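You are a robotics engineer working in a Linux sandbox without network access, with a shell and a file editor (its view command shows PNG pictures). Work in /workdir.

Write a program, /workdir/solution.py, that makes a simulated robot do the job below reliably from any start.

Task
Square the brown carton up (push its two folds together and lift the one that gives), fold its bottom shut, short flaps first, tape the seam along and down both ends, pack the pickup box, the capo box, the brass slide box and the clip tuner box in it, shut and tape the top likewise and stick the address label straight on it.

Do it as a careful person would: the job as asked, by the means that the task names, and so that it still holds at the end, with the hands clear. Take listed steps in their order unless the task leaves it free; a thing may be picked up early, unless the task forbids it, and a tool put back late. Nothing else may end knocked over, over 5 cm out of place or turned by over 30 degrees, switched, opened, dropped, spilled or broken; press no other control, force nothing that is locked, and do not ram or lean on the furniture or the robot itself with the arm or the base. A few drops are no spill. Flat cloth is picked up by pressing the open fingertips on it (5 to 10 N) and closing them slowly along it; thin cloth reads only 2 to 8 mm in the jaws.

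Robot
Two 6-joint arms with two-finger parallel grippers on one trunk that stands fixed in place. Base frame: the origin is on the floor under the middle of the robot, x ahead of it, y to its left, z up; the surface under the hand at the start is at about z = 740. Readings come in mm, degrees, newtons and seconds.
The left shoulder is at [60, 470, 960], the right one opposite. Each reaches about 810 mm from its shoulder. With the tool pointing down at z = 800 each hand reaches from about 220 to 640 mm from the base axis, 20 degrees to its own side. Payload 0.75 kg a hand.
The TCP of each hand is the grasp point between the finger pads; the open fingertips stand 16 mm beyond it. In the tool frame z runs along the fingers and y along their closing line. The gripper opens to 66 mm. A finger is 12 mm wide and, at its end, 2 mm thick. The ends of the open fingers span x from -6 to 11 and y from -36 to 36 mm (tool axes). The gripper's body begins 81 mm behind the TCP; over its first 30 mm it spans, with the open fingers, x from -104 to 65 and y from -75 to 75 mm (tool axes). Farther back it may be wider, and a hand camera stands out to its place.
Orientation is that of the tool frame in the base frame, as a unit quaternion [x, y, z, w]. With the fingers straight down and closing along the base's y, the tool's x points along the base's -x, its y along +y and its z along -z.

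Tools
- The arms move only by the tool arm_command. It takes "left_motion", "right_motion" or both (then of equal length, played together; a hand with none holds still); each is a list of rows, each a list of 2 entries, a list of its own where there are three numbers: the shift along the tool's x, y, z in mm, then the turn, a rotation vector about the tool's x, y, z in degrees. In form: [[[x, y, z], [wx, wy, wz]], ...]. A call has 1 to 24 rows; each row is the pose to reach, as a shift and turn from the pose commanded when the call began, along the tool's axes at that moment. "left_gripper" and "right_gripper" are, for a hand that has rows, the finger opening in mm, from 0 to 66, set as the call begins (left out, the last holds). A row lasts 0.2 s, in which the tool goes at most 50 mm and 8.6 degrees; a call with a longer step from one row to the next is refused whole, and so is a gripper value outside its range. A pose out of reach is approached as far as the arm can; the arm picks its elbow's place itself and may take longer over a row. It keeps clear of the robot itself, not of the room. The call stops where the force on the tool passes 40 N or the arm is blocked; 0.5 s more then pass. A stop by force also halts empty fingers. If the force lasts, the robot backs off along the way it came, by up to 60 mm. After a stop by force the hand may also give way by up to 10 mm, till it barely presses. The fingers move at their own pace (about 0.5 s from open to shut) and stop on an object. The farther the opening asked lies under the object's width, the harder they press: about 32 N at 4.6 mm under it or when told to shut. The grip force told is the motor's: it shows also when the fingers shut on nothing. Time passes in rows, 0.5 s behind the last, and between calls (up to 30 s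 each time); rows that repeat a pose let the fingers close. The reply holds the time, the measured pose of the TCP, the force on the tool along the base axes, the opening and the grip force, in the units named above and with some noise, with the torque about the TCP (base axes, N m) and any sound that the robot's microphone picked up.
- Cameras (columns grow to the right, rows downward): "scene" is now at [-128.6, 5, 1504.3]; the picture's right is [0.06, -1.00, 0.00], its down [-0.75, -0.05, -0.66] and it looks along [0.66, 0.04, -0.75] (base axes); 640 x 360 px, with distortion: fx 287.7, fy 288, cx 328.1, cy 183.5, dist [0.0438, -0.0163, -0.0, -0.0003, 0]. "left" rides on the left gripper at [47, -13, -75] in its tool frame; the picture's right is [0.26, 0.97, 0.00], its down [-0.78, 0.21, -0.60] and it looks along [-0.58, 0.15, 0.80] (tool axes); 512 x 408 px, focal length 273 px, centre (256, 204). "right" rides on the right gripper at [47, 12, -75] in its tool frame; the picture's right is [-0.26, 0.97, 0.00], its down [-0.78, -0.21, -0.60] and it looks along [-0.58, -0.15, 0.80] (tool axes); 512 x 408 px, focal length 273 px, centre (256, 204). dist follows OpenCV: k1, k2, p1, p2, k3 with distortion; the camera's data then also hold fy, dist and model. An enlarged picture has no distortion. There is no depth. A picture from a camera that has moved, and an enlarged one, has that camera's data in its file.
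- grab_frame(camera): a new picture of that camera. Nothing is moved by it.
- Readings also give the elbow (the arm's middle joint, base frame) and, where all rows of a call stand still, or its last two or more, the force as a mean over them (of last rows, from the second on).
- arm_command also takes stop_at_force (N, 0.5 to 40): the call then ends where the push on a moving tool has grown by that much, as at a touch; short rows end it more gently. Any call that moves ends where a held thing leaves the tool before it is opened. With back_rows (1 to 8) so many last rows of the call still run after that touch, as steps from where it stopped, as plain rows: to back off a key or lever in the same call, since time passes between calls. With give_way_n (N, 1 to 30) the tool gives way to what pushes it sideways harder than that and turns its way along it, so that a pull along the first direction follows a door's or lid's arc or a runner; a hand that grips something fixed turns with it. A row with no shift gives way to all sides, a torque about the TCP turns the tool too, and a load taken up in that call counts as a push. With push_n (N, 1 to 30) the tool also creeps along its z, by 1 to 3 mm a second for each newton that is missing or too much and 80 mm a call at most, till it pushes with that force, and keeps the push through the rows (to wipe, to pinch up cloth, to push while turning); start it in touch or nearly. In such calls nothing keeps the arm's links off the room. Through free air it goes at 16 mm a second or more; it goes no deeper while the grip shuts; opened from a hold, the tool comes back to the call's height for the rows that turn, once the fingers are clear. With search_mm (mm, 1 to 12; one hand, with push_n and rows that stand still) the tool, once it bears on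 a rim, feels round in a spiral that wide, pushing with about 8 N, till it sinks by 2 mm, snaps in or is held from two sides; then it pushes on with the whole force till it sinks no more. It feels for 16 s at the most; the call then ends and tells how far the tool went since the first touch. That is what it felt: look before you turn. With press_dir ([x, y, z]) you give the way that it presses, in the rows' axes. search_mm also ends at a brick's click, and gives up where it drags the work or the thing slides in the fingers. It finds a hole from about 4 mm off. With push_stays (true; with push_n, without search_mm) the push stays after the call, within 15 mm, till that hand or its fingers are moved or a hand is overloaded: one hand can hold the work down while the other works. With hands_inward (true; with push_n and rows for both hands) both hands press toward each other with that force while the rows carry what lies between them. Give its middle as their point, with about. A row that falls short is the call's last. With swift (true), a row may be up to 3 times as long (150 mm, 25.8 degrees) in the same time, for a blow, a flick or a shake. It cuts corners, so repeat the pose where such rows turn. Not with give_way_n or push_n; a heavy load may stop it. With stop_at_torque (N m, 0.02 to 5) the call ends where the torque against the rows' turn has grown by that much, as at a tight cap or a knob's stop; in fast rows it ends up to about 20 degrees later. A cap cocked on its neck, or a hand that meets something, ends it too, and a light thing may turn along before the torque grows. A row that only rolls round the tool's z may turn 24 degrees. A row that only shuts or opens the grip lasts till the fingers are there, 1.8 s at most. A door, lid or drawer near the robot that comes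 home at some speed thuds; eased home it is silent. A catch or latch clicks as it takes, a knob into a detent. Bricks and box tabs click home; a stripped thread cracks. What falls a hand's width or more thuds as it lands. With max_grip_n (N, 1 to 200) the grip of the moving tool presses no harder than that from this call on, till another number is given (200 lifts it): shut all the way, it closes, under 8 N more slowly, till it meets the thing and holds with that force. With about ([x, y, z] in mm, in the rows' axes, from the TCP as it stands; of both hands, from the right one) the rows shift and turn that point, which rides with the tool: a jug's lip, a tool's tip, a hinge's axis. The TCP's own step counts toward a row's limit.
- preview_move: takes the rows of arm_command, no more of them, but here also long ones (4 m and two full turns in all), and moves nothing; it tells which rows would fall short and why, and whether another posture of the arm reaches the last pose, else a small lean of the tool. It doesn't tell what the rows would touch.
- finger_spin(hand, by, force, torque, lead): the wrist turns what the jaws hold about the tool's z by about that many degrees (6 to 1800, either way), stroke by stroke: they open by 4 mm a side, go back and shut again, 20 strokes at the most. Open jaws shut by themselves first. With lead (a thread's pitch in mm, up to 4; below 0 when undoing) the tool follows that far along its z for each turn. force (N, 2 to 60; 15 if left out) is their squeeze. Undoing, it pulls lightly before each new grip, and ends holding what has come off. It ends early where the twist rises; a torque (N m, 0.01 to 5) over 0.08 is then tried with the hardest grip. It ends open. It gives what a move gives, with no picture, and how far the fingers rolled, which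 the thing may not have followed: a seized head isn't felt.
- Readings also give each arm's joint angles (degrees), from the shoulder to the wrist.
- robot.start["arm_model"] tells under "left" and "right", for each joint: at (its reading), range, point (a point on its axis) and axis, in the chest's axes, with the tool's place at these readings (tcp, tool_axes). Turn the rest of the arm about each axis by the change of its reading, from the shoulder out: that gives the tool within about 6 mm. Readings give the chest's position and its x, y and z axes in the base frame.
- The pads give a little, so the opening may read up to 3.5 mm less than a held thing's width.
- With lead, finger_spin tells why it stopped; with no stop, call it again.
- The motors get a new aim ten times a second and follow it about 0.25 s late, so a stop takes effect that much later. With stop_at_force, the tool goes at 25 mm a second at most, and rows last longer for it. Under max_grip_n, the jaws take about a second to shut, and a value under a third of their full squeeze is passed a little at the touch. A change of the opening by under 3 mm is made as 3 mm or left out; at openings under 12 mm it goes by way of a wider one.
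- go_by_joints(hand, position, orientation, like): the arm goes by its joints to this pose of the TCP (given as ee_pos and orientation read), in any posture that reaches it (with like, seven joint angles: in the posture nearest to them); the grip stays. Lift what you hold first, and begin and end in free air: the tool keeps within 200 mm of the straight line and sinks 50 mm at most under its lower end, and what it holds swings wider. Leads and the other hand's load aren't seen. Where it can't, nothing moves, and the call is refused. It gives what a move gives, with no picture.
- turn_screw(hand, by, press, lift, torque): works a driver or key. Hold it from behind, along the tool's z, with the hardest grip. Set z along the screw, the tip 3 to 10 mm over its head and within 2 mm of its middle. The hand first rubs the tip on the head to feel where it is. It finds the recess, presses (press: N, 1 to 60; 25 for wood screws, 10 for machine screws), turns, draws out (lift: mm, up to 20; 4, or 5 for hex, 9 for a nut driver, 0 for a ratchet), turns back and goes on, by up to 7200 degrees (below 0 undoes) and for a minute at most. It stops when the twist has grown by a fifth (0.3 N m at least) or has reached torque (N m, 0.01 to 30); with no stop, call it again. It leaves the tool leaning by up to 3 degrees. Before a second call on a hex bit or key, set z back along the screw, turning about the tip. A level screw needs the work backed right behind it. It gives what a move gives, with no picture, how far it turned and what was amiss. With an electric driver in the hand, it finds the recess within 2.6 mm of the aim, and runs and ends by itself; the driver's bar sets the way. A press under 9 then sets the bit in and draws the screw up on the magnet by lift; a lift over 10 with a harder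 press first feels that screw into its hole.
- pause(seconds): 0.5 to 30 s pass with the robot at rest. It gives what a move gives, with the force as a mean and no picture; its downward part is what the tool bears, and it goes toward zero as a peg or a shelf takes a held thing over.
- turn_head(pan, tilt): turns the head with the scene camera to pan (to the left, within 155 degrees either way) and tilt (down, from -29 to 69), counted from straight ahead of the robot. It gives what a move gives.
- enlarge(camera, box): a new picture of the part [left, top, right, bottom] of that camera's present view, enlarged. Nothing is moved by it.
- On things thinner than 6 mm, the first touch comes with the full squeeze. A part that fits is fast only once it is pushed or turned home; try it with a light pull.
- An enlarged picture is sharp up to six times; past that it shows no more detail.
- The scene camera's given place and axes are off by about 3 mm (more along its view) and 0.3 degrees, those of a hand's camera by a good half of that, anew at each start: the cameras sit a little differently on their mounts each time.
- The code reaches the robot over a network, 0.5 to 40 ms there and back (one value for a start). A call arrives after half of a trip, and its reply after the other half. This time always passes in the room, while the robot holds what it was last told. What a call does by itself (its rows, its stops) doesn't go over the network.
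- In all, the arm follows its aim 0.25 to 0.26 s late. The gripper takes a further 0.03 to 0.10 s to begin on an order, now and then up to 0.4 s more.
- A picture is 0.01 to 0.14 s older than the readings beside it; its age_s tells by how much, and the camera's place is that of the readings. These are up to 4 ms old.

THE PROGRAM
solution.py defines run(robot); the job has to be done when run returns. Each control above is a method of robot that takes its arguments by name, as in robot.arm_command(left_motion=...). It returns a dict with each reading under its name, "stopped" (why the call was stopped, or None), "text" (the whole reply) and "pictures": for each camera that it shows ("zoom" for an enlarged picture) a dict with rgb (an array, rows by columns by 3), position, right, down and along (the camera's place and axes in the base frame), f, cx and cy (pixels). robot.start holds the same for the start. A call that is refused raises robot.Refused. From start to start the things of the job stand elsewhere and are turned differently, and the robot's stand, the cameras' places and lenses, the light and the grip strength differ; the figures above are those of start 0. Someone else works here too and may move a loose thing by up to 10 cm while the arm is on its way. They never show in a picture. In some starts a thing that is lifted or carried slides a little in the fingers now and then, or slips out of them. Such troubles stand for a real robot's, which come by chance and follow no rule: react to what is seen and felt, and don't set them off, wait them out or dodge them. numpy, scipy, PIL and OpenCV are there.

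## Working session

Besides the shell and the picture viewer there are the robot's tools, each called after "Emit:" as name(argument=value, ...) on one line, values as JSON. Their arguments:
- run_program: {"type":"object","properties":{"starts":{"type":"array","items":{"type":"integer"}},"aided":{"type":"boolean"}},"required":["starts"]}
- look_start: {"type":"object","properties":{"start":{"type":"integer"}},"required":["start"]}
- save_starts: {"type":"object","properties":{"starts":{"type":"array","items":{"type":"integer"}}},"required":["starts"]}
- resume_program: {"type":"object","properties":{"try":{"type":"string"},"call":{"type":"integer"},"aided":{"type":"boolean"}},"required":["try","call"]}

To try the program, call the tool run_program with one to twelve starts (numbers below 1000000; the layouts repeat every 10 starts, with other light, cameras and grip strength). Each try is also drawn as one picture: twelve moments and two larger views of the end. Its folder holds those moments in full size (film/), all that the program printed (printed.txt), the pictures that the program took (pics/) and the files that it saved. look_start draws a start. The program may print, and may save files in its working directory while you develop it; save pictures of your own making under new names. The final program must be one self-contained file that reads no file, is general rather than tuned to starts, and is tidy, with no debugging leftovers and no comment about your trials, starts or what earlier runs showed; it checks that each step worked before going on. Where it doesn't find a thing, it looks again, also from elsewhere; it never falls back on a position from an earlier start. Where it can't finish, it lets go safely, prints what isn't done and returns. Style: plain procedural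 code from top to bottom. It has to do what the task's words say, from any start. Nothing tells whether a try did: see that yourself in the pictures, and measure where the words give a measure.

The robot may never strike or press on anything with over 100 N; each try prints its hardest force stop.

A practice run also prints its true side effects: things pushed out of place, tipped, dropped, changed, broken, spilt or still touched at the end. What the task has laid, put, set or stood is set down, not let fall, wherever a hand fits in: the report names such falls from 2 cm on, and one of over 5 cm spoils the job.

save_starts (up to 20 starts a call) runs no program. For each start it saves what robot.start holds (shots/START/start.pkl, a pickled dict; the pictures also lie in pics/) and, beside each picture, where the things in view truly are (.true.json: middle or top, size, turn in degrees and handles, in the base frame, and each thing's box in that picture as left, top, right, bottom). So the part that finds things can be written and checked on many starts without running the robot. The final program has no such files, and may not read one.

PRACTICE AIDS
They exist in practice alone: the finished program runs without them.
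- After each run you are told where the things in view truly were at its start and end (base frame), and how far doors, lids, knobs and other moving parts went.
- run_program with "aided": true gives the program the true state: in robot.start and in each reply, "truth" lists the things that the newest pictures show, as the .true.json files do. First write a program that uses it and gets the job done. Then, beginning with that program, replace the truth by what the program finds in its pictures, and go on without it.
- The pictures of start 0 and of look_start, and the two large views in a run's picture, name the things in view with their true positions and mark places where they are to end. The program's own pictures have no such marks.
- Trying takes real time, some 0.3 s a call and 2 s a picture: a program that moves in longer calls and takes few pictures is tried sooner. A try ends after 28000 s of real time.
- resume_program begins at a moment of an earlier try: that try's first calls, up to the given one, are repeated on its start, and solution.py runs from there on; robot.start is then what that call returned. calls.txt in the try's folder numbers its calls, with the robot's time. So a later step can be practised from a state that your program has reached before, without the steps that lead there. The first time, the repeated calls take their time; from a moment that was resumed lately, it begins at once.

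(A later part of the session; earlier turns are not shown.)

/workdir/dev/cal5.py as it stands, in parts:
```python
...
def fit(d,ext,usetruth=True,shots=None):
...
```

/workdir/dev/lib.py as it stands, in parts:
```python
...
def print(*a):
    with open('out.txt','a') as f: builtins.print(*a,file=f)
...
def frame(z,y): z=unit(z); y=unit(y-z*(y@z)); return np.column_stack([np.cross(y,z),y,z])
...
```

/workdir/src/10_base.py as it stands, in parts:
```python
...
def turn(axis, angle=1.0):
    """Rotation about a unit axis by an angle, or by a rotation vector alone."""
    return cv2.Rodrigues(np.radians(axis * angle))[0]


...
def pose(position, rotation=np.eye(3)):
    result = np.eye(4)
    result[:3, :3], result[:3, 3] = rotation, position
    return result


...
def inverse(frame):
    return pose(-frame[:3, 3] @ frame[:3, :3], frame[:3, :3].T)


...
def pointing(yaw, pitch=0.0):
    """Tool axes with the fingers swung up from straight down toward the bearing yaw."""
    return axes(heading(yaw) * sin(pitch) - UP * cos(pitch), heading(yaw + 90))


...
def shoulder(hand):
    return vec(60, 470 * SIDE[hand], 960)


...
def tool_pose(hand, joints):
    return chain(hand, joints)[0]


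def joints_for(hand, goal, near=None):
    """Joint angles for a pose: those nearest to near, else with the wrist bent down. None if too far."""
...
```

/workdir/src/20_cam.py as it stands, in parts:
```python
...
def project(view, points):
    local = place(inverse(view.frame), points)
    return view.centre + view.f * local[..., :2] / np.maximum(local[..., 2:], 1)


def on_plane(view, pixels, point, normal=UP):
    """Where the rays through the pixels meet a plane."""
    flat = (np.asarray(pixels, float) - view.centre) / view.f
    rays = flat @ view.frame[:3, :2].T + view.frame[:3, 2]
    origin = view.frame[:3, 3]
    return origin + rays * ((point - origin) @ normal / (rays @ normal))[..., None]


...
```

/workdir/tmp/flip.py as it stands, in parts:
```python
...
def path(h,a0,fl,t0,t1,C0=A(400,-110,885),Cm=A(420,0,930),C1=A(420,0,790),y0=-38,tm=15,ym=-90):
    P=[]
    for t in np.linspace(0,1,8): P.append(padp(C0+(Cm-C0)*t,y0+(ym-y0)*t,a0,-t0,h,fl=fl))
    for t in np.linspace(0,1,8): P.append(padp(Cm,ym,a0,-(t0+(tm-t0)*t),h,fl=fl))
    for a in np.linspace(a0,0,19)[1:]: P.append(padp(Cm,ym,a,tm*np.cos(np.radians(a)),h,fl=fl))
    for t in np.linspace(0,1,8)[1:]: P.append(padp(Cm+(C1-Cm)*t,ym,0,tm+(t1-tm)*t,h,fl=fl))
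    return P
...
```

```bash
cd /workdir && cat src/20_cam.py src/90_run.py dev/harness.py
```

```text
# ---------------------------------------------------------------- cameras

def as_view(picture, correction=np.eye(4), from_head=True):
    rotation = Rotation.from_matrix(np.column_stack([picture[k] for k in ("right", "down", "along")])).as_matrix()
    return SimpleNamespace(rgb=np.asarray(picture["rgb"]), frame=correction @ pose(picture["position"], rotation),
                           f=picture["f"], centre=vec(picture["cx"], picture["cy"]) - 0.5, from_head=from_head)


def project(view, points):
    local = place(inverse(view.frame), points)
    return view.centre + view.f * local[..., :2] / np.maximum(local[..., 2:], 1)


def on_plane(view, pixels, point, normal=UP):
    """Where the rays through the pixels meet a plane."""
    flat = (np.asarray(pixels, float) - view.centre) / view.f
    rays = flat @ view.frame[:3, :2].T + view.frame[:3, 2]
    origin = view.frame[:3, 3]
    return origin + rays * ((point - origin) @ normal / (rays @ normal))[..., None]


def look(point, height):
    """An enlarged picture from the head camera that is so many mm high at a point."""
    size = np.array(S.head.rgb.shape[1::-1])
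    half = size * min(height * S.head.f / place(inverse(S.head.frame), point)[2] / size[1], 1) / 2
    middle = np.clip(project(S.head, point), half, size - half)
    reply = S.robot.enlarge(camera="scene", box=[int(v) for v in np.r_[middle - half, middle + half]])
    return as_view(reply["pictures"]["zoom"], S.head_error)


def hand_look(hand):
    """A picture from a hand's camera, with the place where that camera truly is."""
    joints = read_joints(hand)
    correction = tool_pose(hand, joints + S.offset[hand]) @ S.mount_error[hand] @ inverse(tool_pose(hand, joints))
    return as_view(S.robot.grab_frame(camera=hand)["pictures"][hand], correction, False)


def grey(view):
    return cv2.cvtColor(view.rgb, cv2.COLOR_RGB2GRAY)


def local_contrast(image):
    mean = cv2.GaussianBlur(image.astype(np.float32), (0, 0), 8)
    return np.clip(128 + 200 * (image - mean) / (mean + 10), 0, 255).astype(np.uint8)


# ---------------------------------------------------------------- calibration

# Places and rolls of a hand's camera, on its own side, from which it looks at the leaflet.
STATIONS = (((430, 50, 1000), 135), ((300, 100, 1150), 180), ((300, 100, 1150), 0), ((300, 300, 980), -90),
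            ((430, 330, 1100), 180), ((430, 330, 1100), 90), ((300, 300, 980), 90))


def find_leaflet():
    """The middle of the leaflet: the densest patch of print behind the work."""
    view = look(vec(730, 0, 860), 560)
    corners = cv2.goodFeaturesToTrack(local_contrast(grey(view)), 400, 0.05, 3)[:, 0]
    points = on_plane(view, corners, UP * 870)
    near = np.linalg.norm(points[:, None] - points, axis=2) < 220
    return np.median(points[near[near.sum(1).argmax()]], axis=0)


def match_print(reference, view):
    """Pixels of the same flat print in two pictures, or None."""
    first, second = grey(reference), grey(view)
    sift = cv2.SIFT_create(2000, contrastThreshold=0.02)
    (keys_a, marks_a), (keys_b, marks_b) = sift.detectAndCompute(first, None), sift.detectAndCompute(second, None)
    pairs = [m for m, n in cv2.BFMatcher().knnMatch(marks_b, marks_a, k=2) if m.distance < 0.8 * n.distance]
    here = np.float32([keys_a[m.trainIdx].pt for m in pairs])
    there = np.float32([keys_b[m.queryIdx].pt for m in pairs])
    corners = cv2.goodFeaturesToTrack(first, 400, 0.03, 6)[:, 0]
    for tolerance in (2.0, 0.6, 0.6):
        mapping, fits = cv2.findHomography(here, there, cv2.RANSAC, tolerance) if len(here) >= 15 else (None, None)
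        if mapping is None or fits.sum() < 15:
            return None
        result = here[fits[:, 0] > 0], there[fits[:, 0] > 0]
        warped = cv2.warpPerspective(second, mapping, first.shape[::-1], flags=cv2.WARP_INVERSE_MAP | cv2.INTER_CUBIC)
        moved, found, error = cv2.calcOpticalFlowPyrLK(local_contrast(cv2.GaussianBlur(first, (0, 0), 0.9)),
                                                       local_contrast(warped), corners, None, maxLevel=1)
        good = (found[:, 0] > 0) & (error[:, 0] < 15)
        here, there = corners[good], cv2.perspectiveTransform(moved[None], mapping)[0][good]
    return result if len(result[0]) >= 30 else None


def fit_errors(reference, middle, shots):
    """The head camera's error, the leaflet's plane and each arm's joint offsets and camera error."""
    spread = np.r_[3, 3, 3, 0.3, 0.3, 0.3, 30, 5, 100, [2, 1, 1, 4, 4, 4, 2, 2, 2, 0.2, 0.2, 0.2] * 2]

    def unpack(values):
        x = values * spread
        eye = pose(reference.frame[:3, 3])
        normal = turn(UP, x[6]) @ turn(Y, 30 + x[7]) @ -X
        arms = dict(zip(HANDS, x[9:].reshape(2, 12)))
        return (eye @ pose(x[:3], turn(x[3:6])) @ inverse(eye), (middle + normal * x[8], normal),
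                {hand: y[:6] for hand, y in arms.items()},
                {hand: pose(y[6:9], turn(y[9:])) for hand, y in arms.items()})

    def misfit(values):
        head_error, plane, offset, mount = unpack(values)
        seen = SimpleNamespace(**{**vars(reference), "frame": head_error @ reference.frame})
        errors = [values]
        for hand, joints, view, here, there in shots:
            frame = tool_pose(hand, joints + offset[hand]) @ mount[hand] @ inverse(tool_pose(hand, joints)) @ view.frame
            pixels = project(SimpleNamespace(**{**vars(view), "frame": frame}), on_plane(seen, here, *plane))
            errors.append((pixels - there).ravel() * 6 / np.sqrt(len(here)))
        return np.concatenate(errors)

    values = least_squares(misfit, least_squares(misfit, np.zeros(33)).x, loss="soft_l1").x
    return unpack(values), np.linalg.norm(misfit(values)[33:]) / 6 / np.sqrt(len(shots))


def calibrate():
    """Find how far the arms truly are from their readings, by what their cameras see of the leaflet."""
    S.blocks["things"] = block(flat_pose(600, 0, 0), (900, 1400, 90))
    park(*HANDS)
    S.robot.turn_head(pan=0, tilt=45)
    S.head = as_view(S.robot.grab_frame(camera="scene")["pictures"]["scene"])
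    for _ in range(3):
        middle = find_leaflet()
        S.blocks["leaflet"] = block(flat_pose(middle[0] + 20, middle[1], 0), (260, 480, 270))
        reference = look(middle, 420)
        shots = []
        for hand in HANDS:
            for (x, y, z), roll in STATIONS:
                eye = vec(min(x, middle[0] - 290), y * SIDE[hand] + middle[1] / 2, z)
                camera = pose(eye, axes(middle - eye, -UP) @ turn(UP, roll * SIDE[hand]))
                joints = joints_for(hand, camera @ inverse(S.mount[hand]))
                if joint_margin(hand, joints) > 3 and room_for(hand, [joints]) > 20:
                    travel(hand, joints, gap=66)
                    view = hand_look(hand)
                    matched = match_print(reference, view)
                    if matched:
                        shots.append((hand, read_joints(hand), view, *matched))
            park(hand)
        if all(sum(shot[0] == hand for shot in shots) >= 4 for hand in HANDS):
            (head_error, plane, offset, mount_error), error = fit_errors(reference, middle, shots)
            if error < 1.5:
                break
    else:
        raise Failed("the arms could not be calibrated on the leaflet")
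    S.head_error, S.mount_error = head_error, mount_error
    for hand in HANDS:
        S.joints[hand], S.offset[hand] = S.joints[hand] + offset[hand], offset[hand]
    reference.frame = head_error @ reference.frame
    printed = on_plane(reference, np.vstack([shot[3] for shot in shots]), *plane)
    foot = printed.mean(0) - axes(plane[1], UP)[:, 1] * (printed.mean(0)[2] - TABLE) / axes(plane[1], UP)[2, 1]
    S.leaflet = flat_pose(*foot[:2], bearing(-plane[1]))
    del S.blocks["things"]


# ---------------------------------------------------------------- the job

def begin(robot):
    S.robot, S.reading, S.heard, S.adrift = robot, robot.start, "", set(HANDS)
    S.head_error = np.eye(4)
    S.blocks = {"table": block(flat_pose(600, 0, 0, TABLE - 200), (1200, 2400, 200)),
                "stand": block(flat_pose(0, 0, 0, 633), (360, 1400, 200))}
    for name in ("offset", "joints", "force", "way", "sent", "gap", "load", "contact", "held", "mount", "mount_error"):
        setattr(S, name, {})
    for hand in HANDS:
        S.offset[hand], S.mount_error[hand], S.gap[hand] = np.zeros(6), np.eye(4), gap_of(hand)
        S.load[hand], S.contact[hand], S.held[hand] = (0.0, TIP), TIP, np.zeros((0, 3))
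        S.mount[hand] = inverse(actual(hand)) @ as_view(robot.start["pictures"][hand]).frame
        anchor_command(hand)
"""dev harness: loads src/*.py as one module P, wraps the robot, checkpoints"""
import sys,os,glob,pickle,types,builtins,traceback,time
import numpy as np, cv2
np.set_printoptions(precision=1,suppress=True,linewidth=170)
def source(): return ''.join(open(f).read() for f in sorted(glob.glob('/workdir/src/*.py')))
def load():
    m=types.ModuleType('prog'); sys.modules['prog']=m; src=source(); fn=f'/tmp/prog_{os.getpid()}.py'; open(fn,'w').write(src)
    exec(compile(src,fn,'exec'),m.__dict__); return m
P=load(); S=P.S
def out(*a):
    with open('out.txt','a') as f: builtins.print(*a,file=f)
P.print=out
class D: n=0; truth={}; last={}; pics=[]; tag=''
class Proxy:
    def __init__(s,r): s._r=r; s.start=r.start; s.Refused=r.Refused
    def __getattr__(s,name):
        def f(**k):
            D.n+=1
            r=getattr(s._r,name)(**k)
            if r.get('stopped'): out(f'  [{D.n}] STOP',r['stopped'])
            for key in r:
                if 'out of reach' in key or key=='heard': out(f'  [{D.n}]',key,':',r[key])
            if 'truth' in r and r['pictures']:
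                D.last={t['name'].replace('brown carton ',''):t for t in r['truth']}; D.truth.update(D.last)
            if r['pictures']:
                with open('views.pkl','ab') as fh: pickle.dump(dict(n=D.n,tag=D.tag,png={k:cv2.imencode('.png',np.asarray(v['rgb']))[1] for k,v in r['pictures'].items()},truth=D.last if 'truth' in r else None,pic={k:{a:b for a,b in v.items() if a!='rgb'} for k,v in r['pictures'].items()},head_error=getattr(S,'head_error',None),joints=dict(getattr(S,'joints',{}))),fh)
            return r
        return f
def ckpt(name):
    d={k:v for k,v in vars(S).items() if k!='robot'}; d['reading']={k:v for k,v in d['reading'].items() if k!='pictures'}
    pickle.dump(dict(S=d,n=D.n,truth=D.truth),open(f'ck_{name}.pkl','wb')); out(f'CKPT {name} {D.n} t={S.reading["time_s"]}')
def restore(path,robot=None):
    d=pickle.load(open('/workdir/runs/'+path,'rb')); vars(S).update(d['S']); D.n=d['n']; D.truth=d['truth']; S.robot=robot
def main(robot,body,ck=None):
    robot=Proxy(robot)
    try:
        if ck: restore(ck,robot)
        else: P.begin(robot)
        body()
    except Exception: out(traceback.format_exc()[-900:])
def flaps():
    t=D.last; c=t.get('brown carton',{})
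    out('   T',' '.join(f"{''.join(w[0] for w in k.split())}={v['now']:.0f}" for k,v in t.items() if 'now' in v and abs(v['now'])>1.5 and k not in('back wall',)),'|',c.get('centre'),c.get('yaw'),c.get('tilt'),*[v for k,v in t.items() if 'tape' in k and 'gun' not in k])
def rep(tag='',hs=('left','right')):
    s=f'[{D.n}] {tag}'
    for h in hs:
        a,b=P.actual(h),P.aim(h); s+=f" | {h[0]} {a[:3,3]} e{a[:3,3]-b[:3,3]} r{P.turn_vector(a[:3,:3]@b[:3,:3].T)} gap{P.gap_of(h)}"
    out(s)
def views(run):
    """all pictures of a run as corrected views with truth"""
    from PIL import Image
    res=[]; files=sorted(glob.glob(f'/workdir/runs/{run}/pics/*.png'),key=lambda f:int(os.path.basename(f).split('_')[0])); files=[f for f in files if not os.path.basename(f).startswith('000')]
    with open(f'/workdir/runs/{run}/views.pkl','rb') as f:
        while 1:
            try: d=pickle.load(f)
            except EOFError: return res
            for k,p in d['pic'].items():
                rgb=cv2.imdecode(d['png'][k],1) if 'png' in d else np.array(Image.open(files.pop(0)).convert('RGB'))
                v=P.as_view(dict(p,rgb=rgb),d['head_error'] if k in('zoom','scene') else np.eye(4),k in('zoom','scene'))
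                v.n,v.tag,v.truth,v.kind,v.joints=d['n'],d['tag'],d['truth'],k,d['joints']; res.append(v)
class Fake:
    """ideal robot for dry runs of motions"""
    class Refused(Exception): pass
    def __init__(s,start): s.start=start; s.r={k:v for k,v in start.items() if k!='truth'}; s.r['pictures']={}; s.rows=0
    def put(s,h,T):
        q0=np.array(s.r[h+'_joint angles'])[P.READ_JOINTS]; q=P.joints_for(h,T,q0)
        assert q is not None,'fake: out of reach'
        if abs(q-q0).max()>30: builtins.print('!! jump',h,q0,q,D.n)
        if ((q<P.LIMITS[0]+.2)|(q>P.LIMITS[1]-.2)).any(): builtins.print('!! limit',h,q,D.n)
        s.r[h+'_joint angles']=np.insert(q,2,0).tolist(); s.r[h+'_ee_pos']=T[:3,3].tolist(); s.r[h+'_orientation']=P.Rotation.from_matrix(T[:3,:3]).as_quat().tolist()
    def arm_command(s,**k):
        for h in P.HANDS:
            last=S.sent[h]
            if h+'_gripper' in k: s.r[h+'_finger_gap']=k[h+'_gripper']
            for d,w in k.get(h+'_motion',[]):
                T=S.sent[h]@P.pose(d,P.turn(np.array(w))); c=P.inverse(last)@T; last=T; s.rows+=1
                if np.linalg.norm(c[:3,3])>50 or np.linalg.norm(P.turn_vector(c[:3,:3]))>8.6: builtins.print('!! row too long',h,D.n)
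                s.put(h,T)
        return dict(s.r)
    def go_by_joints(s,hand,position,orientation,like): s.put(hand,P.pose(position,P.Rotation.from_quat(orientation).as_matrix())); return dict(s.r)
    def turn_head(s,**k): return dict(s.r)
    def pause(s,**k): return dict(s.r)
    def grab_frame(s,camera): return dict(s.r,pictures={camera:pickle.load(open('/workdir/shots/0/start.pkl','rb'))['pictures'][camera]})
    def enlarge(s,**k): return dict(s.r,pictures={'zoom':s.grab_frame('scene')['pictures']['scene']})

PAL=dict(table=(40,80,50),green=(0,255,0),blue=(0,80,255),red=(255,0,0),brown=(200,160,110),orange=(255,120,0),yellow=(255,255,0),white=(255,255,255),dark=(70,70,70))
def seg(v):
    im=np.zeros_like(v.rgb); im[:]=(120,0,120)
    for k,m in P.colours(v).items(): im[m]=PAL[k]
    return im
def draw(v,faces,col=(0,255,255),im=None,k=1):
    if im is None: im=cv2.resize(v.rgb,None,fx=k,fy=k,interpolation=cv2.INTER_CUBIC)
    cv2.polylines(im,list(np.round(((P.project(v,faces)+.5)*k-.5)*16).astype(np.int32)),True,col,1,cv2.LINE_AA,4); return im
def sheet(ims,cols,sc=1,fn='/workdir/tmp/a.png'):
    h=max(i.shape[0] for i in ims); w=max(i.shape[1] for i in ims); M=np.zeros((-(-len(ims)//cols)*h,cols*w,3),np.uint8)
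    for k,i in enumerate(ims): M[k//cols*h:k//cols*h+i.shape[0],k%cols*w:k%cols*w+i.shape[1]]=i
    cv2.imwrite(fn,cv2.resize(M,None,fx=sc,fy=sc,interpolation=cv2.INTER_AREA)[...,::-1])
```

```bash
cd /workdir && cat src/30_see.py src/40_find.py dev/cal5.py dev/cal4.py dev/evalsee.py; cat solution.py; cat dev/o.sh
```

```text
# ---------------------------------------------------------------- colours and outlines

# Ranges of hue (degrees) and saturation, in logarithmic colour ratios with white at zero.
COLOURS = {"table": (-175, -130, 0.16, 0.37), "green": (-165, -128, 0.37, 9), "blue": (115, 160, 0.2, 9),
           "red": (-25, 12, 0.45, 9), "brown": (-80, -38, 0.21, 0.56), "orange": (-68, -45, 0.56, 9),
           "yellow": (-90, -70, 0.6, 9)}


def colour_ratios(view):
    light = np.log(cv2.GaussianBlur(view.rgb.astype(np.float32), (0, 0), 0.8) + 4)
    return np.dstack([light[..., 0] - light[..., 1], light[..., 2] - light[..., 1], light[..., 1]])


def white_point(view):
    """The colour ratios and brightness that white has in a picture, judged by the green table."""
    ratios = colour_ratios(view)
    return np.median(ratios[(ratios[..., 0] < -0.11) & (ratios[..., 1] < 0)], axis=0) + (0.23, 0.12, 0.84)


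def colours(view):
    """A mask for each colour, and for white and dark."""
    ratios = colour_ratios(view) - (S.white if view.from_head else white_point(view))
    hue, strength = np.degrees(np.arctan2(ratios[..., 1], ratios[..., 0])), np.hypot(ratios[..., 0], ratios[..., 1])
    masks = {name: (hue > a) & (hue <= b) & (strength > c) & (strength <= d) for name, (a, b, c, d) in COLOURS.items()}
    masks["white"] = (strength < 0.16) & (ratios[..., 2] > -0.35)
    masks["dark"] = (strength < 0.2) & (ratios[..., 2] < -0.85) & ~masks["table"]
    return masks


def prism(outline, low, high):
    """The faces of a prism over a convex outline with an even number of corners, as quadrangles."""
    bottom, top = (np.c_[outline, np.full(len(outline), z)] for z in (low, high))
    sides = [[bottom[i - 1], bottom[i], top[i], top[i - 1]] for i in range(len(outline))]
    caps = [ring[[i, i + 1, -i - 2, -i - 1]] for ring in (bottom, top) for i in range(len(outline) // 2 - 1)]
    return np.array(sides + caps)


def cuboid(size, x=0.0, y=0.0, low=0.0):
    return prism(vec([1, 1], [-1, 1], [-1, -1], [1, -1]) * size[:2] / 2 + (x, y), low, low + size[2])


def drum(x, y, radius, low, high):
    angles = np.arange(0, 360, 22.5)
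    return prism(np.c_[x + radius * cos(angles), y + radius * sin(angles)], low, high)


def outline(view, faces):
    """The pixels that these faces cover."""
    mask = np.zeros(view.rgb.shape[:2], np.uint8)
    for corners in np.round(project(view, faces) * 16).clip(-1e6, 1e6).astype(np.int32):
        cv2.fillConvexPoly(mask, corners, 1, cv2.LINE_8, 4)
    return mask


def covered(view, faces, weights):
    """The sum of the weights over the pixels that the faces cover."""
    mask = outline(view, faces)
    return cv2.mean(weights, mask)[0] * cv2.countNonZero(mask)


def climb(merit, start, steps, rounds=2):
    """The values near start with the highest merit; steps gives the scale of each."""
    best = np.array(start, float)
    for k in range(rounds):
        simplex = np.vstack([np.zeros(len(best)), np.eye(len(best)) * (-0.5) ** k])
        found = minimize(lambda x: -merit(best + x * steps), simplex[0], method="Nelder-Mead",
                         options={"initial_simplex": simplex, "xatol": 0.03, "fatol": 1e9, "adaptive": True})
        best = best + found.x * steps
    return best, -found.fun


def blobs(view, mask, height, least):
    """The patches of a mask that cover at least so many mm^2 of a level plane, largest first, as points."""
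    mask = cv2.morphologyEx(mask.astype(np.uint8), cv2.MORPH_OPEN, np.ones((2, 2)))
    mask = cv2.morphologyEx(mask, cv2.MORPH_CLOSE, np.ones((5, 5)))
    found = []
    for contour in cv2.findContours(mask, cv2.RETR_EXTERNAL, cv2.CHAIN_APPROX_NONE)[0]:
        points = on_plane(view, contour[:, 0], UP * height)[:, :2].astype(np.float32)
        found.append((cv2.contourArea(points), points))
    return [points for area, points in sorted(found, key=lambda entry: -entry[0]) if area >= least]


def rectangle(points):
    """The middle, length, width and bearing of the smallest rectangle round the points."""
    middle, (a, b), angle = cv2.minAreaRect(points)
    return vec(*middle), max(a, b), min(a, b), angle if a >= b else angle + 90


# ---------------------------------------------------------------- the things on the table

BOXES = {"pickup": ("blue", vec(95, 54, 36)), "capo": ("red", vec(95, 50, 26)),
         "clip tuner": ("green", vec(68, 52, 30)), "brass slide": ("yellow", vec(72, 34, 34))}
FLAT = vec(412, 271, 13)
LABEL, LABEL_HEIGHT = vec(114, 76, 0), 815.0
# The tape gun's frame has its origin in the roller, x from the handle to the roller, z along the axle.
ROLL_AT = vec(-106, 59, 0)
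ROLL, HANDLE = drum(*ROLL_AT[:2], 54, -24, 24), cuboid(vec(126, 22, 32), -229, 33.6, -16)


def evidence(masks, *names):
    """Per pixel: 1 for these colours, 0 for print and for what may be the robot, -1 for other colours."""
    mine = np.any([masks[name] for name in names], axis=0)
    foreign = np.any([masks[name] for name in COLOURS if name not in names], axis=0)
    return mine.astype(np.float32) - foreign


def fit_lying(view, parts, guesses):
    """The place on the table where parts, each a pair of faces and pixel weights, fit best, and how well."""
    def merit(values):
        return sum(covered(view, place(flat_pose(*values), faces), weights) for faces, weights in parts)

    values, score = climb(merit, max(guesses, key=merit), vec(5, 5, 5))
    frame = flat_pose(*values)
    return frame, score / max(1, sum(outline(view, place(frame, faces)).sum() for faces, _ in parts))


def on_table(points):
    """Whether a patch lies on the part of the table that is in front of the leaflet or beside it."""
    middle = np.r_[points.mean(0), TABLE]
    ahead, aside, _ = place(inverse(S.leaflet), middle)
    return 150 < middle[0] < 850 and abs(middle[1]) < 680 and (ahead < 0 or abs(aside) > 230 + ahead * 0.25)


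def find_box(view, name):
    """The pose and size of a box as it lies, on whichever face, or None."""
    colour, size = BOXES[name]
    masks = colours(view)
    weights = evidence(masks, colour)
    if S.gun is not None:
        weights[outline(view, place(S.gun, np.vstack([ROLL, HANDLE * (1.02, 1, 1.3)]))) > 0] = 0
    found = []
    for points in [points for points in blobs(view, weights > 0, TABLE + 15, 1200) if on_table(points)][:2]:
        guesses = [np.r_[points.mean(0) + (shift, 0), yaw] for yaw in range(0, 180, 15) for shift in (0, -15)]
        for bonus, lying in ((1.05, size), (1, size[[0, 2, 1]]), (1, size[[1, 2, 0]])):
            frame, quality = fit_lying(view, [(cuboid(lying), weights)], guesses)
            found.append((bonus * covered(view, place(frame, cuboid(lying)), weights), quality, frame, lying))
    _, quality, frame, lying = max(found, key=lambda entry: entry[0], default=(0, 0, None, None))
    return (frame, lying) if quality > 0.35 else None


def find_gun(view):
    """The pose of the tape gun lying on its side, or None."""
    masks = colours(view)
    for points in blobs(view, masks["orange"], TABLE + 30, 4000)[:1]:
        level = pose(UP * 29 - ROLL_AT)
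        parts = [(place(level, ROLL), evidence(masks, "orange", "red")), (place(level, HANDLE), evidence(masks, "red"))]
        frame, quality = fit_lying(view, parts, [np.r_[points.mean(0), yaw] for yaw in range(0, 360, 5)])
        if quality > 0.6:
            return frame @ level
    return None


def find_flat_carton(view):
    """The middle of the flat carton, with x toward its right fold, or None."""
    weights = evidence(colours(view), "brown")
    weights[(weights > 0) & (colour_ratios(view)[..., 2] < S.white[2] - 1)] = 0
    for points in [points for points in blobs(view, weights > 0, TABLE + 13, 50000) if on_table(points)][:1]:
        middle, _, _, yaw = rectangle(points)
        frame, quality = fit_lying(view, [(cuboid(FLAT), weights)], [np.r_[middle, wrap(yaw + 90, 180) - 90]])
        if quality > 0.6:
            return frame
    return None


def find_label(view):
    """The middle of the label on its feeder, with x from the free end into the feeder, or None."""
    masks = colours(view)
    for points in blobs(view, masks["white"], LABEL_HEIGHT, 6000):
        middle, length, width, yaw = rectangle(points)
        if abs(length - LABEL[0]) < 15 and abs(width - LABEL[1]) < 15 and on_table(points):
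            weights = np.where(masks["white"], 1, -1).astype(np.float32)
            weights[outline(view, place(flat_pose(*middle, yaw, LABEL_HEIGHT), cuboid(LABEL * 0.88))) > 0] = 1
            frame = fit_lying(view, [(cuboid(LABEL, low=LABEL_HEIGHT - TABLE), weights)], [np.r_[middle, yaw]])[0]
            ends = [shifted(frame, UP * (LABEL_HEIGHT - TABLE)) @ flat_pose(0, 0, angle, 0) for angle in (0, 180)]
            dark = masks["dark"].astype(np.float32)
            return max(ends, key=lambda end: covered(view, place(end, cuboid(vec(25, 80, 0), 72)), dark))
    return None

import sys; sys.path.insert(0,'/workdir/dev')
from harness import *
from prog import *
from builtins import print
np.set_printoptions(precision=2)
data=pickle.load(open('/workdir/tmp/cal4.pkl','rb'))
EXT={'flex':(6,lambda s,x:dict(dq=x*s.g*vec(0,.05,.05,1,1,3))),'play':(6,lambda s,x:dict(dq=x*.3*np.tanh(s.g/vec(1,.3,.3,.03,.03,.01)))),
 'dir':(6,lambda s,x:dict(dq=x*.3*np.sign(s.qc-s.q-np.degrees(s.g/STIFFNESS)*-1))),
 'gain':(6,lambda s,x:dict(dq=x*.01*(s.q-vec(45,20,90,0,60,0)))),'sin':(12,lambda s,x:dict(dq=x[:6]*sin(s.q)+x[6:]*cos(s.q))),
 'f':(3,lambda s,x:dict(f=x)),'base':(6,lambda s,x:dict(base=x)),'len':(3,lambda s,x:dict(len=x))}
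def fit(d,ext,usetruth=True,shots=None):
    run,ref,R,sh,foot=d; sh=shots or sh; ne=sum(EXT[e][0] for e in ext); n=12+ne
    spread=np.r_[3,3,3,.3,.3,.3,30,5,100,([2,1,1,4,4,4,2,2,2,.2,.2,.2]+[1]*ne)*2]
    def mis(val,raw=False):
        x=val*spread; eye=pose(ref.frame[:3,3]); E=eye@pose(x[:3],turn(x[3:6]))@inverse(eye); nn=turn(UP,x[6])@turn(Y,30+x[7])@-X
        seen=SimpleNamespace(**{**vars(ref),'frame':E@ref.frame}); e=[]
        for s in sh:
            y=x[9+n*HANDS.index(s.h):][:n]; dq=y[:6].copy(); f=s.v.f; c=s.v.centre; B=np.eye(4); i=12; dl=None
            for k in ext:
                m=EXT[k][1](s,y[i:i+EXT[k][0]]); i+=EXT[k][0]; dq+=m.get('dq',0)
                if 'f' in m: f=f*(1+.01*m['f'][0]); c=c+m['f'][1:]*2
                if 'base' in m: B=pose(shoulder(s.h))@pose(m['base'][:3]*3,turn(m['base'][3:]*.5))@pose(-shoulder(s.h))
                dl=m.get('len',dl)
            Tt,_,pt=chain(s.h,s.q+dq)
            if dl is not None: Tt=shifted(Tt,3*(dl[0]*unit(pt[2]-pt[1])+dl[1]*unit(pt[3]-pt[2])+dl[2]*Tt[:3,2]))
            e.append((project(SimpleNamespace(frame=B@Tt@pose(y[6:9],turn(y[9:12]))@s.rel,f=f,centre=c),on_plane(seen,s.a,foot+nn*x[8],nn))-s.b).ravel())
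        tr=np.concatenate([(on_plane(seen,project(ref,a),b)-b)[:2] for _,a,b,_ in R])
        if raw: return np.array(e),tr,x
        return np.r_[val,np.concatenate(e),tr*usetruth]
    r=least_squares(mis,np.zeros(len(spread)),max_nfev=12); e,tr,x=mis(r.x,True); return e,tr,x,n
if __name__=='__main__':
  for d in data[2:]+data[:2]:
    for ext in [[]]+[[k] for k in EXT]:
        e,tr,x,n=fit(d,ext); k=np.array([s.h=='left' for s in d[3]])
        print(d[0][-2:],ext,'px',e[k].std().round(3),e[~k].std().round(3),'truth',tr.std().round(1),x[9+12:9+n],x[9+n+12:])
import sys; sys.path.insert(0,'/workdir/dev')
from harness import *
from prog import *
from builtins import print
from evalsee import errs
np.set_printoptions(precision=2)
restore('062_start100/ck_cal.pkl')
def grav(h,q):
    S.load[h]=(0,TIP); return np.radians(spring_lead(h,q,np.zeros(3))[0])*STIFFNESS
data=[]
for run,lay in (('060_start10',0),('060_start11',1),('060_start13',3)):
    restore(f'062_start10{lay}/ck_cal.pkl')
    c=pickle.load(open(f'runs/{run}/calib.pkl','rb')); d=pickle.load(open(f'tmp/cal_{run}.pkl','rb'))
    T={}
    for v in views(f'062_start10{lay}'): T.update(v.truth)
    V=[as_view(p) for p in [c['scene']]+c['table']]; V[2]=V[2]; 
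    P.find_flat_carton=lambda v:None; T.pop('brown carton',0); T.pop('red tape gun',0)
    R=errs(V,T); ref=as_view(d['Z'])
    shots=[]
    for s in d['shots']:
        if s['m'] is None: continue
        k=np.linspace(0,len(s['m'][0])-1,30).astype(int); v=as_view(dict(s['pic'],rgb=None))
        shots.append(SimpleNamespace(h=s['h'],q=s['q'],qc=s['qc'],v=v,rel=inverse(tool_pose(s['h'],s['q']))@v.frame,a=s['m'][0][k],b=s['m'][1][k],g=grav(s['h'],s['q'])))
    data.append((run,ref,R,shots,S.leaflet[:3,3]))
pickle.dump(data,open('tmp/cal4.pkl','wb'))
for run,ref,R,shots,_ in data: print(run,[(n,(a-b)[:2]) for n,a,b,y in R])
import sys; sys.path.insert(0,'/workdir/dev')
from harness import *
from prog import *
from builtins import print
def errs(V,T):
    """(name, estimated point, true point, yaw err)"""
    S.white=white_point(V[0]); S.gun=None; R=[]
    def best(p): return max(V[1:],key=lambda v:-np.abs((project(v,vec(*p))-(320,179))/(320,179)).max())
    def add(n,F,t,p,dy=0,per=180):
        if F is None: print('MISSING',n); return
        R.append((n,np.r_[place(F,p)[:2],t['centre'][2]],vec(*t['centre']),wrap(bearing(F[:3,0])+dy-t['yaw'],per)))
    S.gun=find_gun(V[0])
    if 'red tape gun' in T: t=T['red tape gun']; S.gun=find_gun(best(t['centre'])); add('gun',S.gun,t,(-141.5,50.5,0),per=360)
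    for n in BOXES:
        t=T[n+' box']; r=find_box(best(t['centre']),n); add(n,r and r[0],t,(0,0,0))
        if r and (r[1]!=BOXES[n][1]).any(): print('LYING',n,r[1])
    t=T['address label']; add('label',find_label(best(t['centre'])),t,(0,0,0),-90,360)
    if 'brown carton' in T: t=T['brown carton']; add('carton',find_flat_carton(V[2]),t,(-85,0,0),per=360)
    return R
if __name__=='__main__':
  allr={}
  for s in range(100,110):
    restore(f'062_start{s}/ck_cal.pkl'); V=[v for v in views(f'062_start{s}') if v.tag=='survey']; T={}
    for v in V: T.update(v.truth)
    t=time.time(); R=errs(V,T); allr[s]=R; print(s,' '.join(f'{n[:4]}{np.r_[(a-b)[:2],y]}' for n,a,b,y in R),round(time.time()-t,1))
  pickle.dump(allr,open('/workdir/tmp/errs.pkl','wb'))
import sys; sys.path.insert(0,'/workdir/dev')
from harness import *
from prog import *
def body():
    fe=P.fit_errors
    def spy(*a):
        pickle.dump(a,open('fit.pkl','wb')); t=time.time(); r=fe(*a); out(len(a[2]),[len(s[3]) for s in a[2]],'err',r[1],'time',time.time()-t); return r
    P.fit_errors=spy
    calibrate(); out(S.offset,S.leaflet[:3,3],bearing(S.leaflet[:3,0])); ckpt('cal')
    D.tag='survey'; look(vec(480,0,750),1500,900)
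    for y in (360,0,-360): look(vec(440,y,750),520,520)
    rep(); S.robot.turn_head(pan=150,tilt=-25)
def run(robot): main(robot,body)
#!/bin/bash
# o.sh [cols scale pattern]: print last run's out.txt and montage its pictures
cd /workdir; D=$(ls -d runs/* | sort -V | tail -1); echo $D; cat $D/out.txt 2>/dev/null
[ -n "$1" ] && dev/m.py tmp/a.png $1 $2 $(ls $D/pics/*${3:-zoom}*.png | sort -V)
exit 0
```

```bash
cd /workdir && cat > dev/cal6.py <<'E'
import sys; sys.path.insert(0,'/workdir/dev')
from cal5 import *
def model(x,n,h,q):
    y=x[9+n*HANDS.index(h):][:n]; B=pose(shoulder(h))@pose(y[12:15]*3,turn(y[15:18]*.5))@pose(-shoulder(h))
    return B@tool_pose(h,q+y[:6])
def head(x,ref):
    eye=pose(ref.frame[:3,3]); return SimpleNamespace(**{**vars(ref),'frame':eye@pose(x[:3],turn(x[3:6]))@inverse(eye)@ref.frame})
rng=np.random.default_rng(0)
for d in data:
    e,tr,xr,n=fit(d,['base']); ref=d[1]; print(d[0],xr[:8],xr[9+12:9+n],xr[9+n+12:])
    for trial in range(3):
        sh=[]
        for h in HANDS:
            L=[s for s in d[3] if s.h==h]; sh+=[L[i] for i in rng.choice(len(L),8,replace=False)]
        e,tr,x,n=fit(d,['base'],False,sh); s=''
        for h in HANDS:
            for p,R in (((450,100*SIDE[h],745),pointing(0)),((430,-80,930),pointing(-60*SIDE[h],40)),((500,400*SIDE[h],760),pointing(0,20))):
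                p=vec(*p); ph=on_plane(head(x,ref),project(head(xr,ref),p),p); q=joints_for(h,pose(p,R))
                s+=str((model(xr,n,h,q)[:3,3]-p-(model(x,n,h,q)[:3,3]-ph)).round(1))
        print(' ',s,x[7].round(2))
E
time python3 dev/cal6.py
```

```text
060_start10 [ 4.24 -2.61 -2.95 -0.17 -0.07  0.04 -2.45  0.01] [-0.78  1.24 -0.44 -0.38  0.8   0.1 ] [-1.66 -0.16 -0.67 -0.18  0.01  0.12]
  [ 1.9  0.9 -2.5][ 2.4 -0.1 -2.4][ 3.2  3.  -2.6][ 0.5 -1.1 -3.2][ 1.1 -0.5 -3. ][ 1.2 -3.3 -2.4] -0.2
  [ 2.2  1.5 -3.5][ 2.6  0.4 -3.1][ 3.6  3.7 -3.6][ 2.9 -0.3 -4. ][ 3.8  0.1 -3.8][ 2.9 -2.  -4. ] -0.12
  [ 1.9  2.4 -4.2][ 2.6  1.4 -3.5][ 3.2  4.3 -4.6][ 2.9 -0.1 -4.7][ 4.3  0.2 -4.2][ 3.1 -2.1 -4.9] -0.12
060_start11 [-0.37  1.82  0.9   0.06  0.21 -0.09  2.18  0.01] [-1.89  0.95  0.32  0.48 -0.63 -0.11] [ 0.31  0.18 -1.12  0.38  0.88 -0.01]
  [ 3.8 -2.5 -1.9][ 6.9 -3.6 -3.5][-0.9 -2.4 -0.3][ 1.5 -3.3 -3.1][ 2.7 -2.2 -2.3][ 6.5 -6.1 -3. ] -0.37
  [ 2.3 -2.3 -1.8][ 5.8 -2.  -2.3][-1.6 -2.9 -2.1][ 2.7 -3.  -3. ][ 2.6 -1.9 -3.2][ 6.3 -5.5 -2.5] -0.3
  [ 1.3 -0.3 -2.4][ 2.3 -1.  -2.9][-0.4 -0.7 -1.4][ 1.6  0.9 -2.4][ 3.  -0.4 -1.6][ 2.8 -0.3 -6.1] 0.04
060_start13 [ 2.37 -1.06 -0.79 -0.   -0.1   0.03  0.23 -0.04] [ 2.43  1.21  0.17 -0.9  -1.54  0.17] [ 0.34 -1.   -0.58 -0.27  0.2   0.05]
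  [-1.3  3.6  2.2][-3.   2.5  1. ][0.  2.8 2.5][0.  2.4 0.8][0.4 1.6 0.1][-2.2  2.8  0. ] -0.09
  [-3.6 -0.4  2.2][-4.   0.9  2.3][-4.4 -1.3  2.1][-2.9 -0.   3.5][-3.9 -0.1  3. ][-2.7  0.4  3.8] 0.49
  [-1.   1.4  0.9][-1.5  1.1  0.5][-0.5  0.7  1.1][-1.7  0.4  1.2][-1.8  0.5  1. ][-2.5  0.5  1.4] 0.21
real	0m13.703s
user	0m21.286s
sys	0m0.088s
```

```bash
cd /workdir && python3 - <<'E'
s=open('dev/cal5.py').read()
s=s.replace("def fit(d,ext,usetruth=True,shots=None):","def fit(d,ext,usetruth=True,shots=None,tilt=5,extra=None):").replace("30,5,100","30,tilt,100")
s=s.replace("return np.r_[val,np.concatenate(e),tr*usetruth]","return np.r_[val,np.concatenate(e),tr*usetruth,extra(x,n) if extra else []]")
open('dev/cal5.py','w').write(s)
s=open('dev/cal6.py').read()
s=s.replace("        e,tr,x,n=fit(d,['base'],False,sh); s=''\n","""        QS=[(h,joints_for(h,pose((x,y*SIDE[h],756),pointing(0,10)))) for h in HANDS for x,y in ((330,300),(520,300))]
        noise=rng.normal(0,.4,4)
        ex=lambda x,n:[(model(x,n,h,q)[2,3]-model(xr,n,h,q)[2,3]+k)*8 for (h,q),k in zip(QS,noise)]
        e,tr,x,n=fit(d,['base'],False,sh,.03,ex if sys.argv[1]=='1' else None); s=''
""")
open('dev/cal6.py','w').write(s)
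E
python3 dev/cal6.py 0; python3 dev/cal6.py 1
```

```text
060_start10 [ 4.24 -2.61 -2.95 -0.17 -0.07  0.04 -2.45  0.01] [-0.78  1.24 -0.44 -0.38  0.8   0.1 ] [-1.66 -0.16 -0.67 -0.18  0.01  0.12]
  [ 1.1  0.7 -1.6][ 1.   0.  -1.5][ 2.1  2.3 -1.5][-0.4 -1.  -2.3][-0.2 -0.3 -2.2][ 0.1 -2.6 -1.3] -0.0
  [ 2.2  0.7 -2.7][ 2.3  0.1 -2.8][ 2.8  1.4 -2.9][ 1.1 -0.7 -2.7][ 1.3 -0.3 -2.7][ 1.  -1.9 -2.5] -0.0
  [ 1.2  0.9 -2.1][ 1.   0.6 -1.3][ 3.   2.8 -2.7][ 2.   0.9 -2.8][ 1.9  0.7 -3. ][ 0.9  0.1 -2.5] -0.0
060_start11 [-0.37  1.82  0.9   0.06  0.21 -0.09  2.18  0.01] [-1.89  0.95  0.32  0.48 -0.63 -0.11] [ 0.31  0.18 -1.12  0.38  0.88 -0.01]
  [ 0.  -1.6  0.2][ 0.1 -3.1 -1.7][-1.6 -1.1  2.6][-2.4 -0.3  1. ][-1.7 -0.8  0.9][-1.2 -2.4 -1.1] 0.0
  [ 4.   3.1 -4.1][ 1.6  0.8 -6.4][4.6 2.2 1.1][ 6.  -0.8 -4.3][ 5.5 -0.5 -4.1][ 6.4  0.2 -4.2] -0.01
  [ 1.5  1.7 -3.1][ 3.  -0.1 -3.8][ 0.1  2.  -0.8][ 3.1 -2.1 -3.3][ 4.  -2.6 -3.1][ 5.3 -4.2 -4.2] 0.0
060_start13 [ 2.37 -1.06 -0.79 -0.   -0.1   0.03  0.23 -0.04] [ 2.43  1.21  0.17 -0.9  -1.54  0.17] [ 0.34 -1.   -0.58 -0.27  0.2   0.05]
  [ 1.5  0.5 -0.9][ 0.9  0.7 -1.1][ 2.  -0.7 -0.9][-0.4  1.9  0.9][0.1 0.8 1. ][-3.  3. -1.] -0.0
  [-1.6  1.6  1.5][-2.6  1.6  0.9][-1.6  0.5  1.8][-1.3  0.4  1. ][-1.3  0.3  0.8][-1.3  0.2  0.9] 0.0
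  [0.2 1.8 0.5][-0.5  1.5 -0.5][0.5 0.4 0.8][ 0.3 -0.1 -1.1][ 0.5  0.6 -1. ][-0.  -0.5 -0.1] -0.0
060_start10 [ 4.24 -2.61 -2.95 -0.17 -0.07  0.04 -2.45  0.01] [-0.78  1.24 -0.44 -0.38  0.8   0.1 ] [-1.66 -0.16 -0.67 -0.18  0.01  0.12]
  [-0.   0.6 -0. ][-0.2  0.2  0.2][ 1.2  1.8 -0.2][-1.6 -0.7 -0.7][-1.5 -0.1 -0.6][-1.4 -1.8  0.5] -0.0
  [ 0.1  0.3 -0. ][ 0.   0.3 -0.3][ 0.1 -0.1  0.1][-0.8 -0.4 -0.1][-1.  -0.1 -0.1][-1.  -0.7 -0.1] -0.0
  [-0.6  0.8  0.5][-0.8  0.9  1.5][ 1.4  1.9 -0.6][ 0.1  1.2 -0.2][ 0.   1.1 -0.5][-1.5  1.5  0.4] -0.01
060_start11 [-0.37  1.82  0.9   0.06  0.21 -0.09  2.18  0.01] [-1.89  0.95  0.32  0.48 -0.63 -0.11] [ 0.31  0.18 -1.12  0.38  0.88 -0.01]
  [-0.1 -0.9 -0.4][ 0.5 -2.6 -1.2][0.2 0.8 0.2][-1.8 -0.3  0.4][-0.7 -0.8  0.2][-1.6 -2.1 -0.6] -0.02
  [ 1.9  3.2 -1.3][-0.6  1.6 -1.7][4.9 3.2 0.7][ 4.2 -0.  -1.9][ 3.1  0.5 -2.2][1.9 2.9 0.9] -0.03
  [-0.   1.5 -0.9][-0.3  0.7 -1.1][-0.7  1.3  0.4][ 0.7 -1.2 -0.2][ 0.7 -1.5 -0.3][ 0.9 -1.4  0.4] 0.02
060_start13 [ 2.37 -1.06 -0.79 -0.   -0.1   0.03  0.23 -0.04] [ 2.43  1.21  0.17 -0.9  -1.54  0.17] [ 0.34 -1.   -0.58 -0.27  0.2   0.05]
  [ 1.   0.6 -0. ][0.4 1.  0.2][ 2.  -0.5 -0.7][-0.3  2.2  0.7][-0.5  1.2  0.5][-3.7  3.8 -0.4] -0.0
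  [-0.7  2.2  0. ][-1.   1.7 -0. ][ 0.3  2.3 -0.5][-0.3  0.2  0.1][ 0.6  0.1 -0.1][-0.6 -0.5 -0. ] -0.01
  [-0.2  1.8  0.3][-0.4  1.9  0.4][ 0.8  0.9 -1.1][ 0.2 -0.1 -0.6][ 0.9  0.9 -0.4][-0.6 -0.2  0.9] -0.01
```

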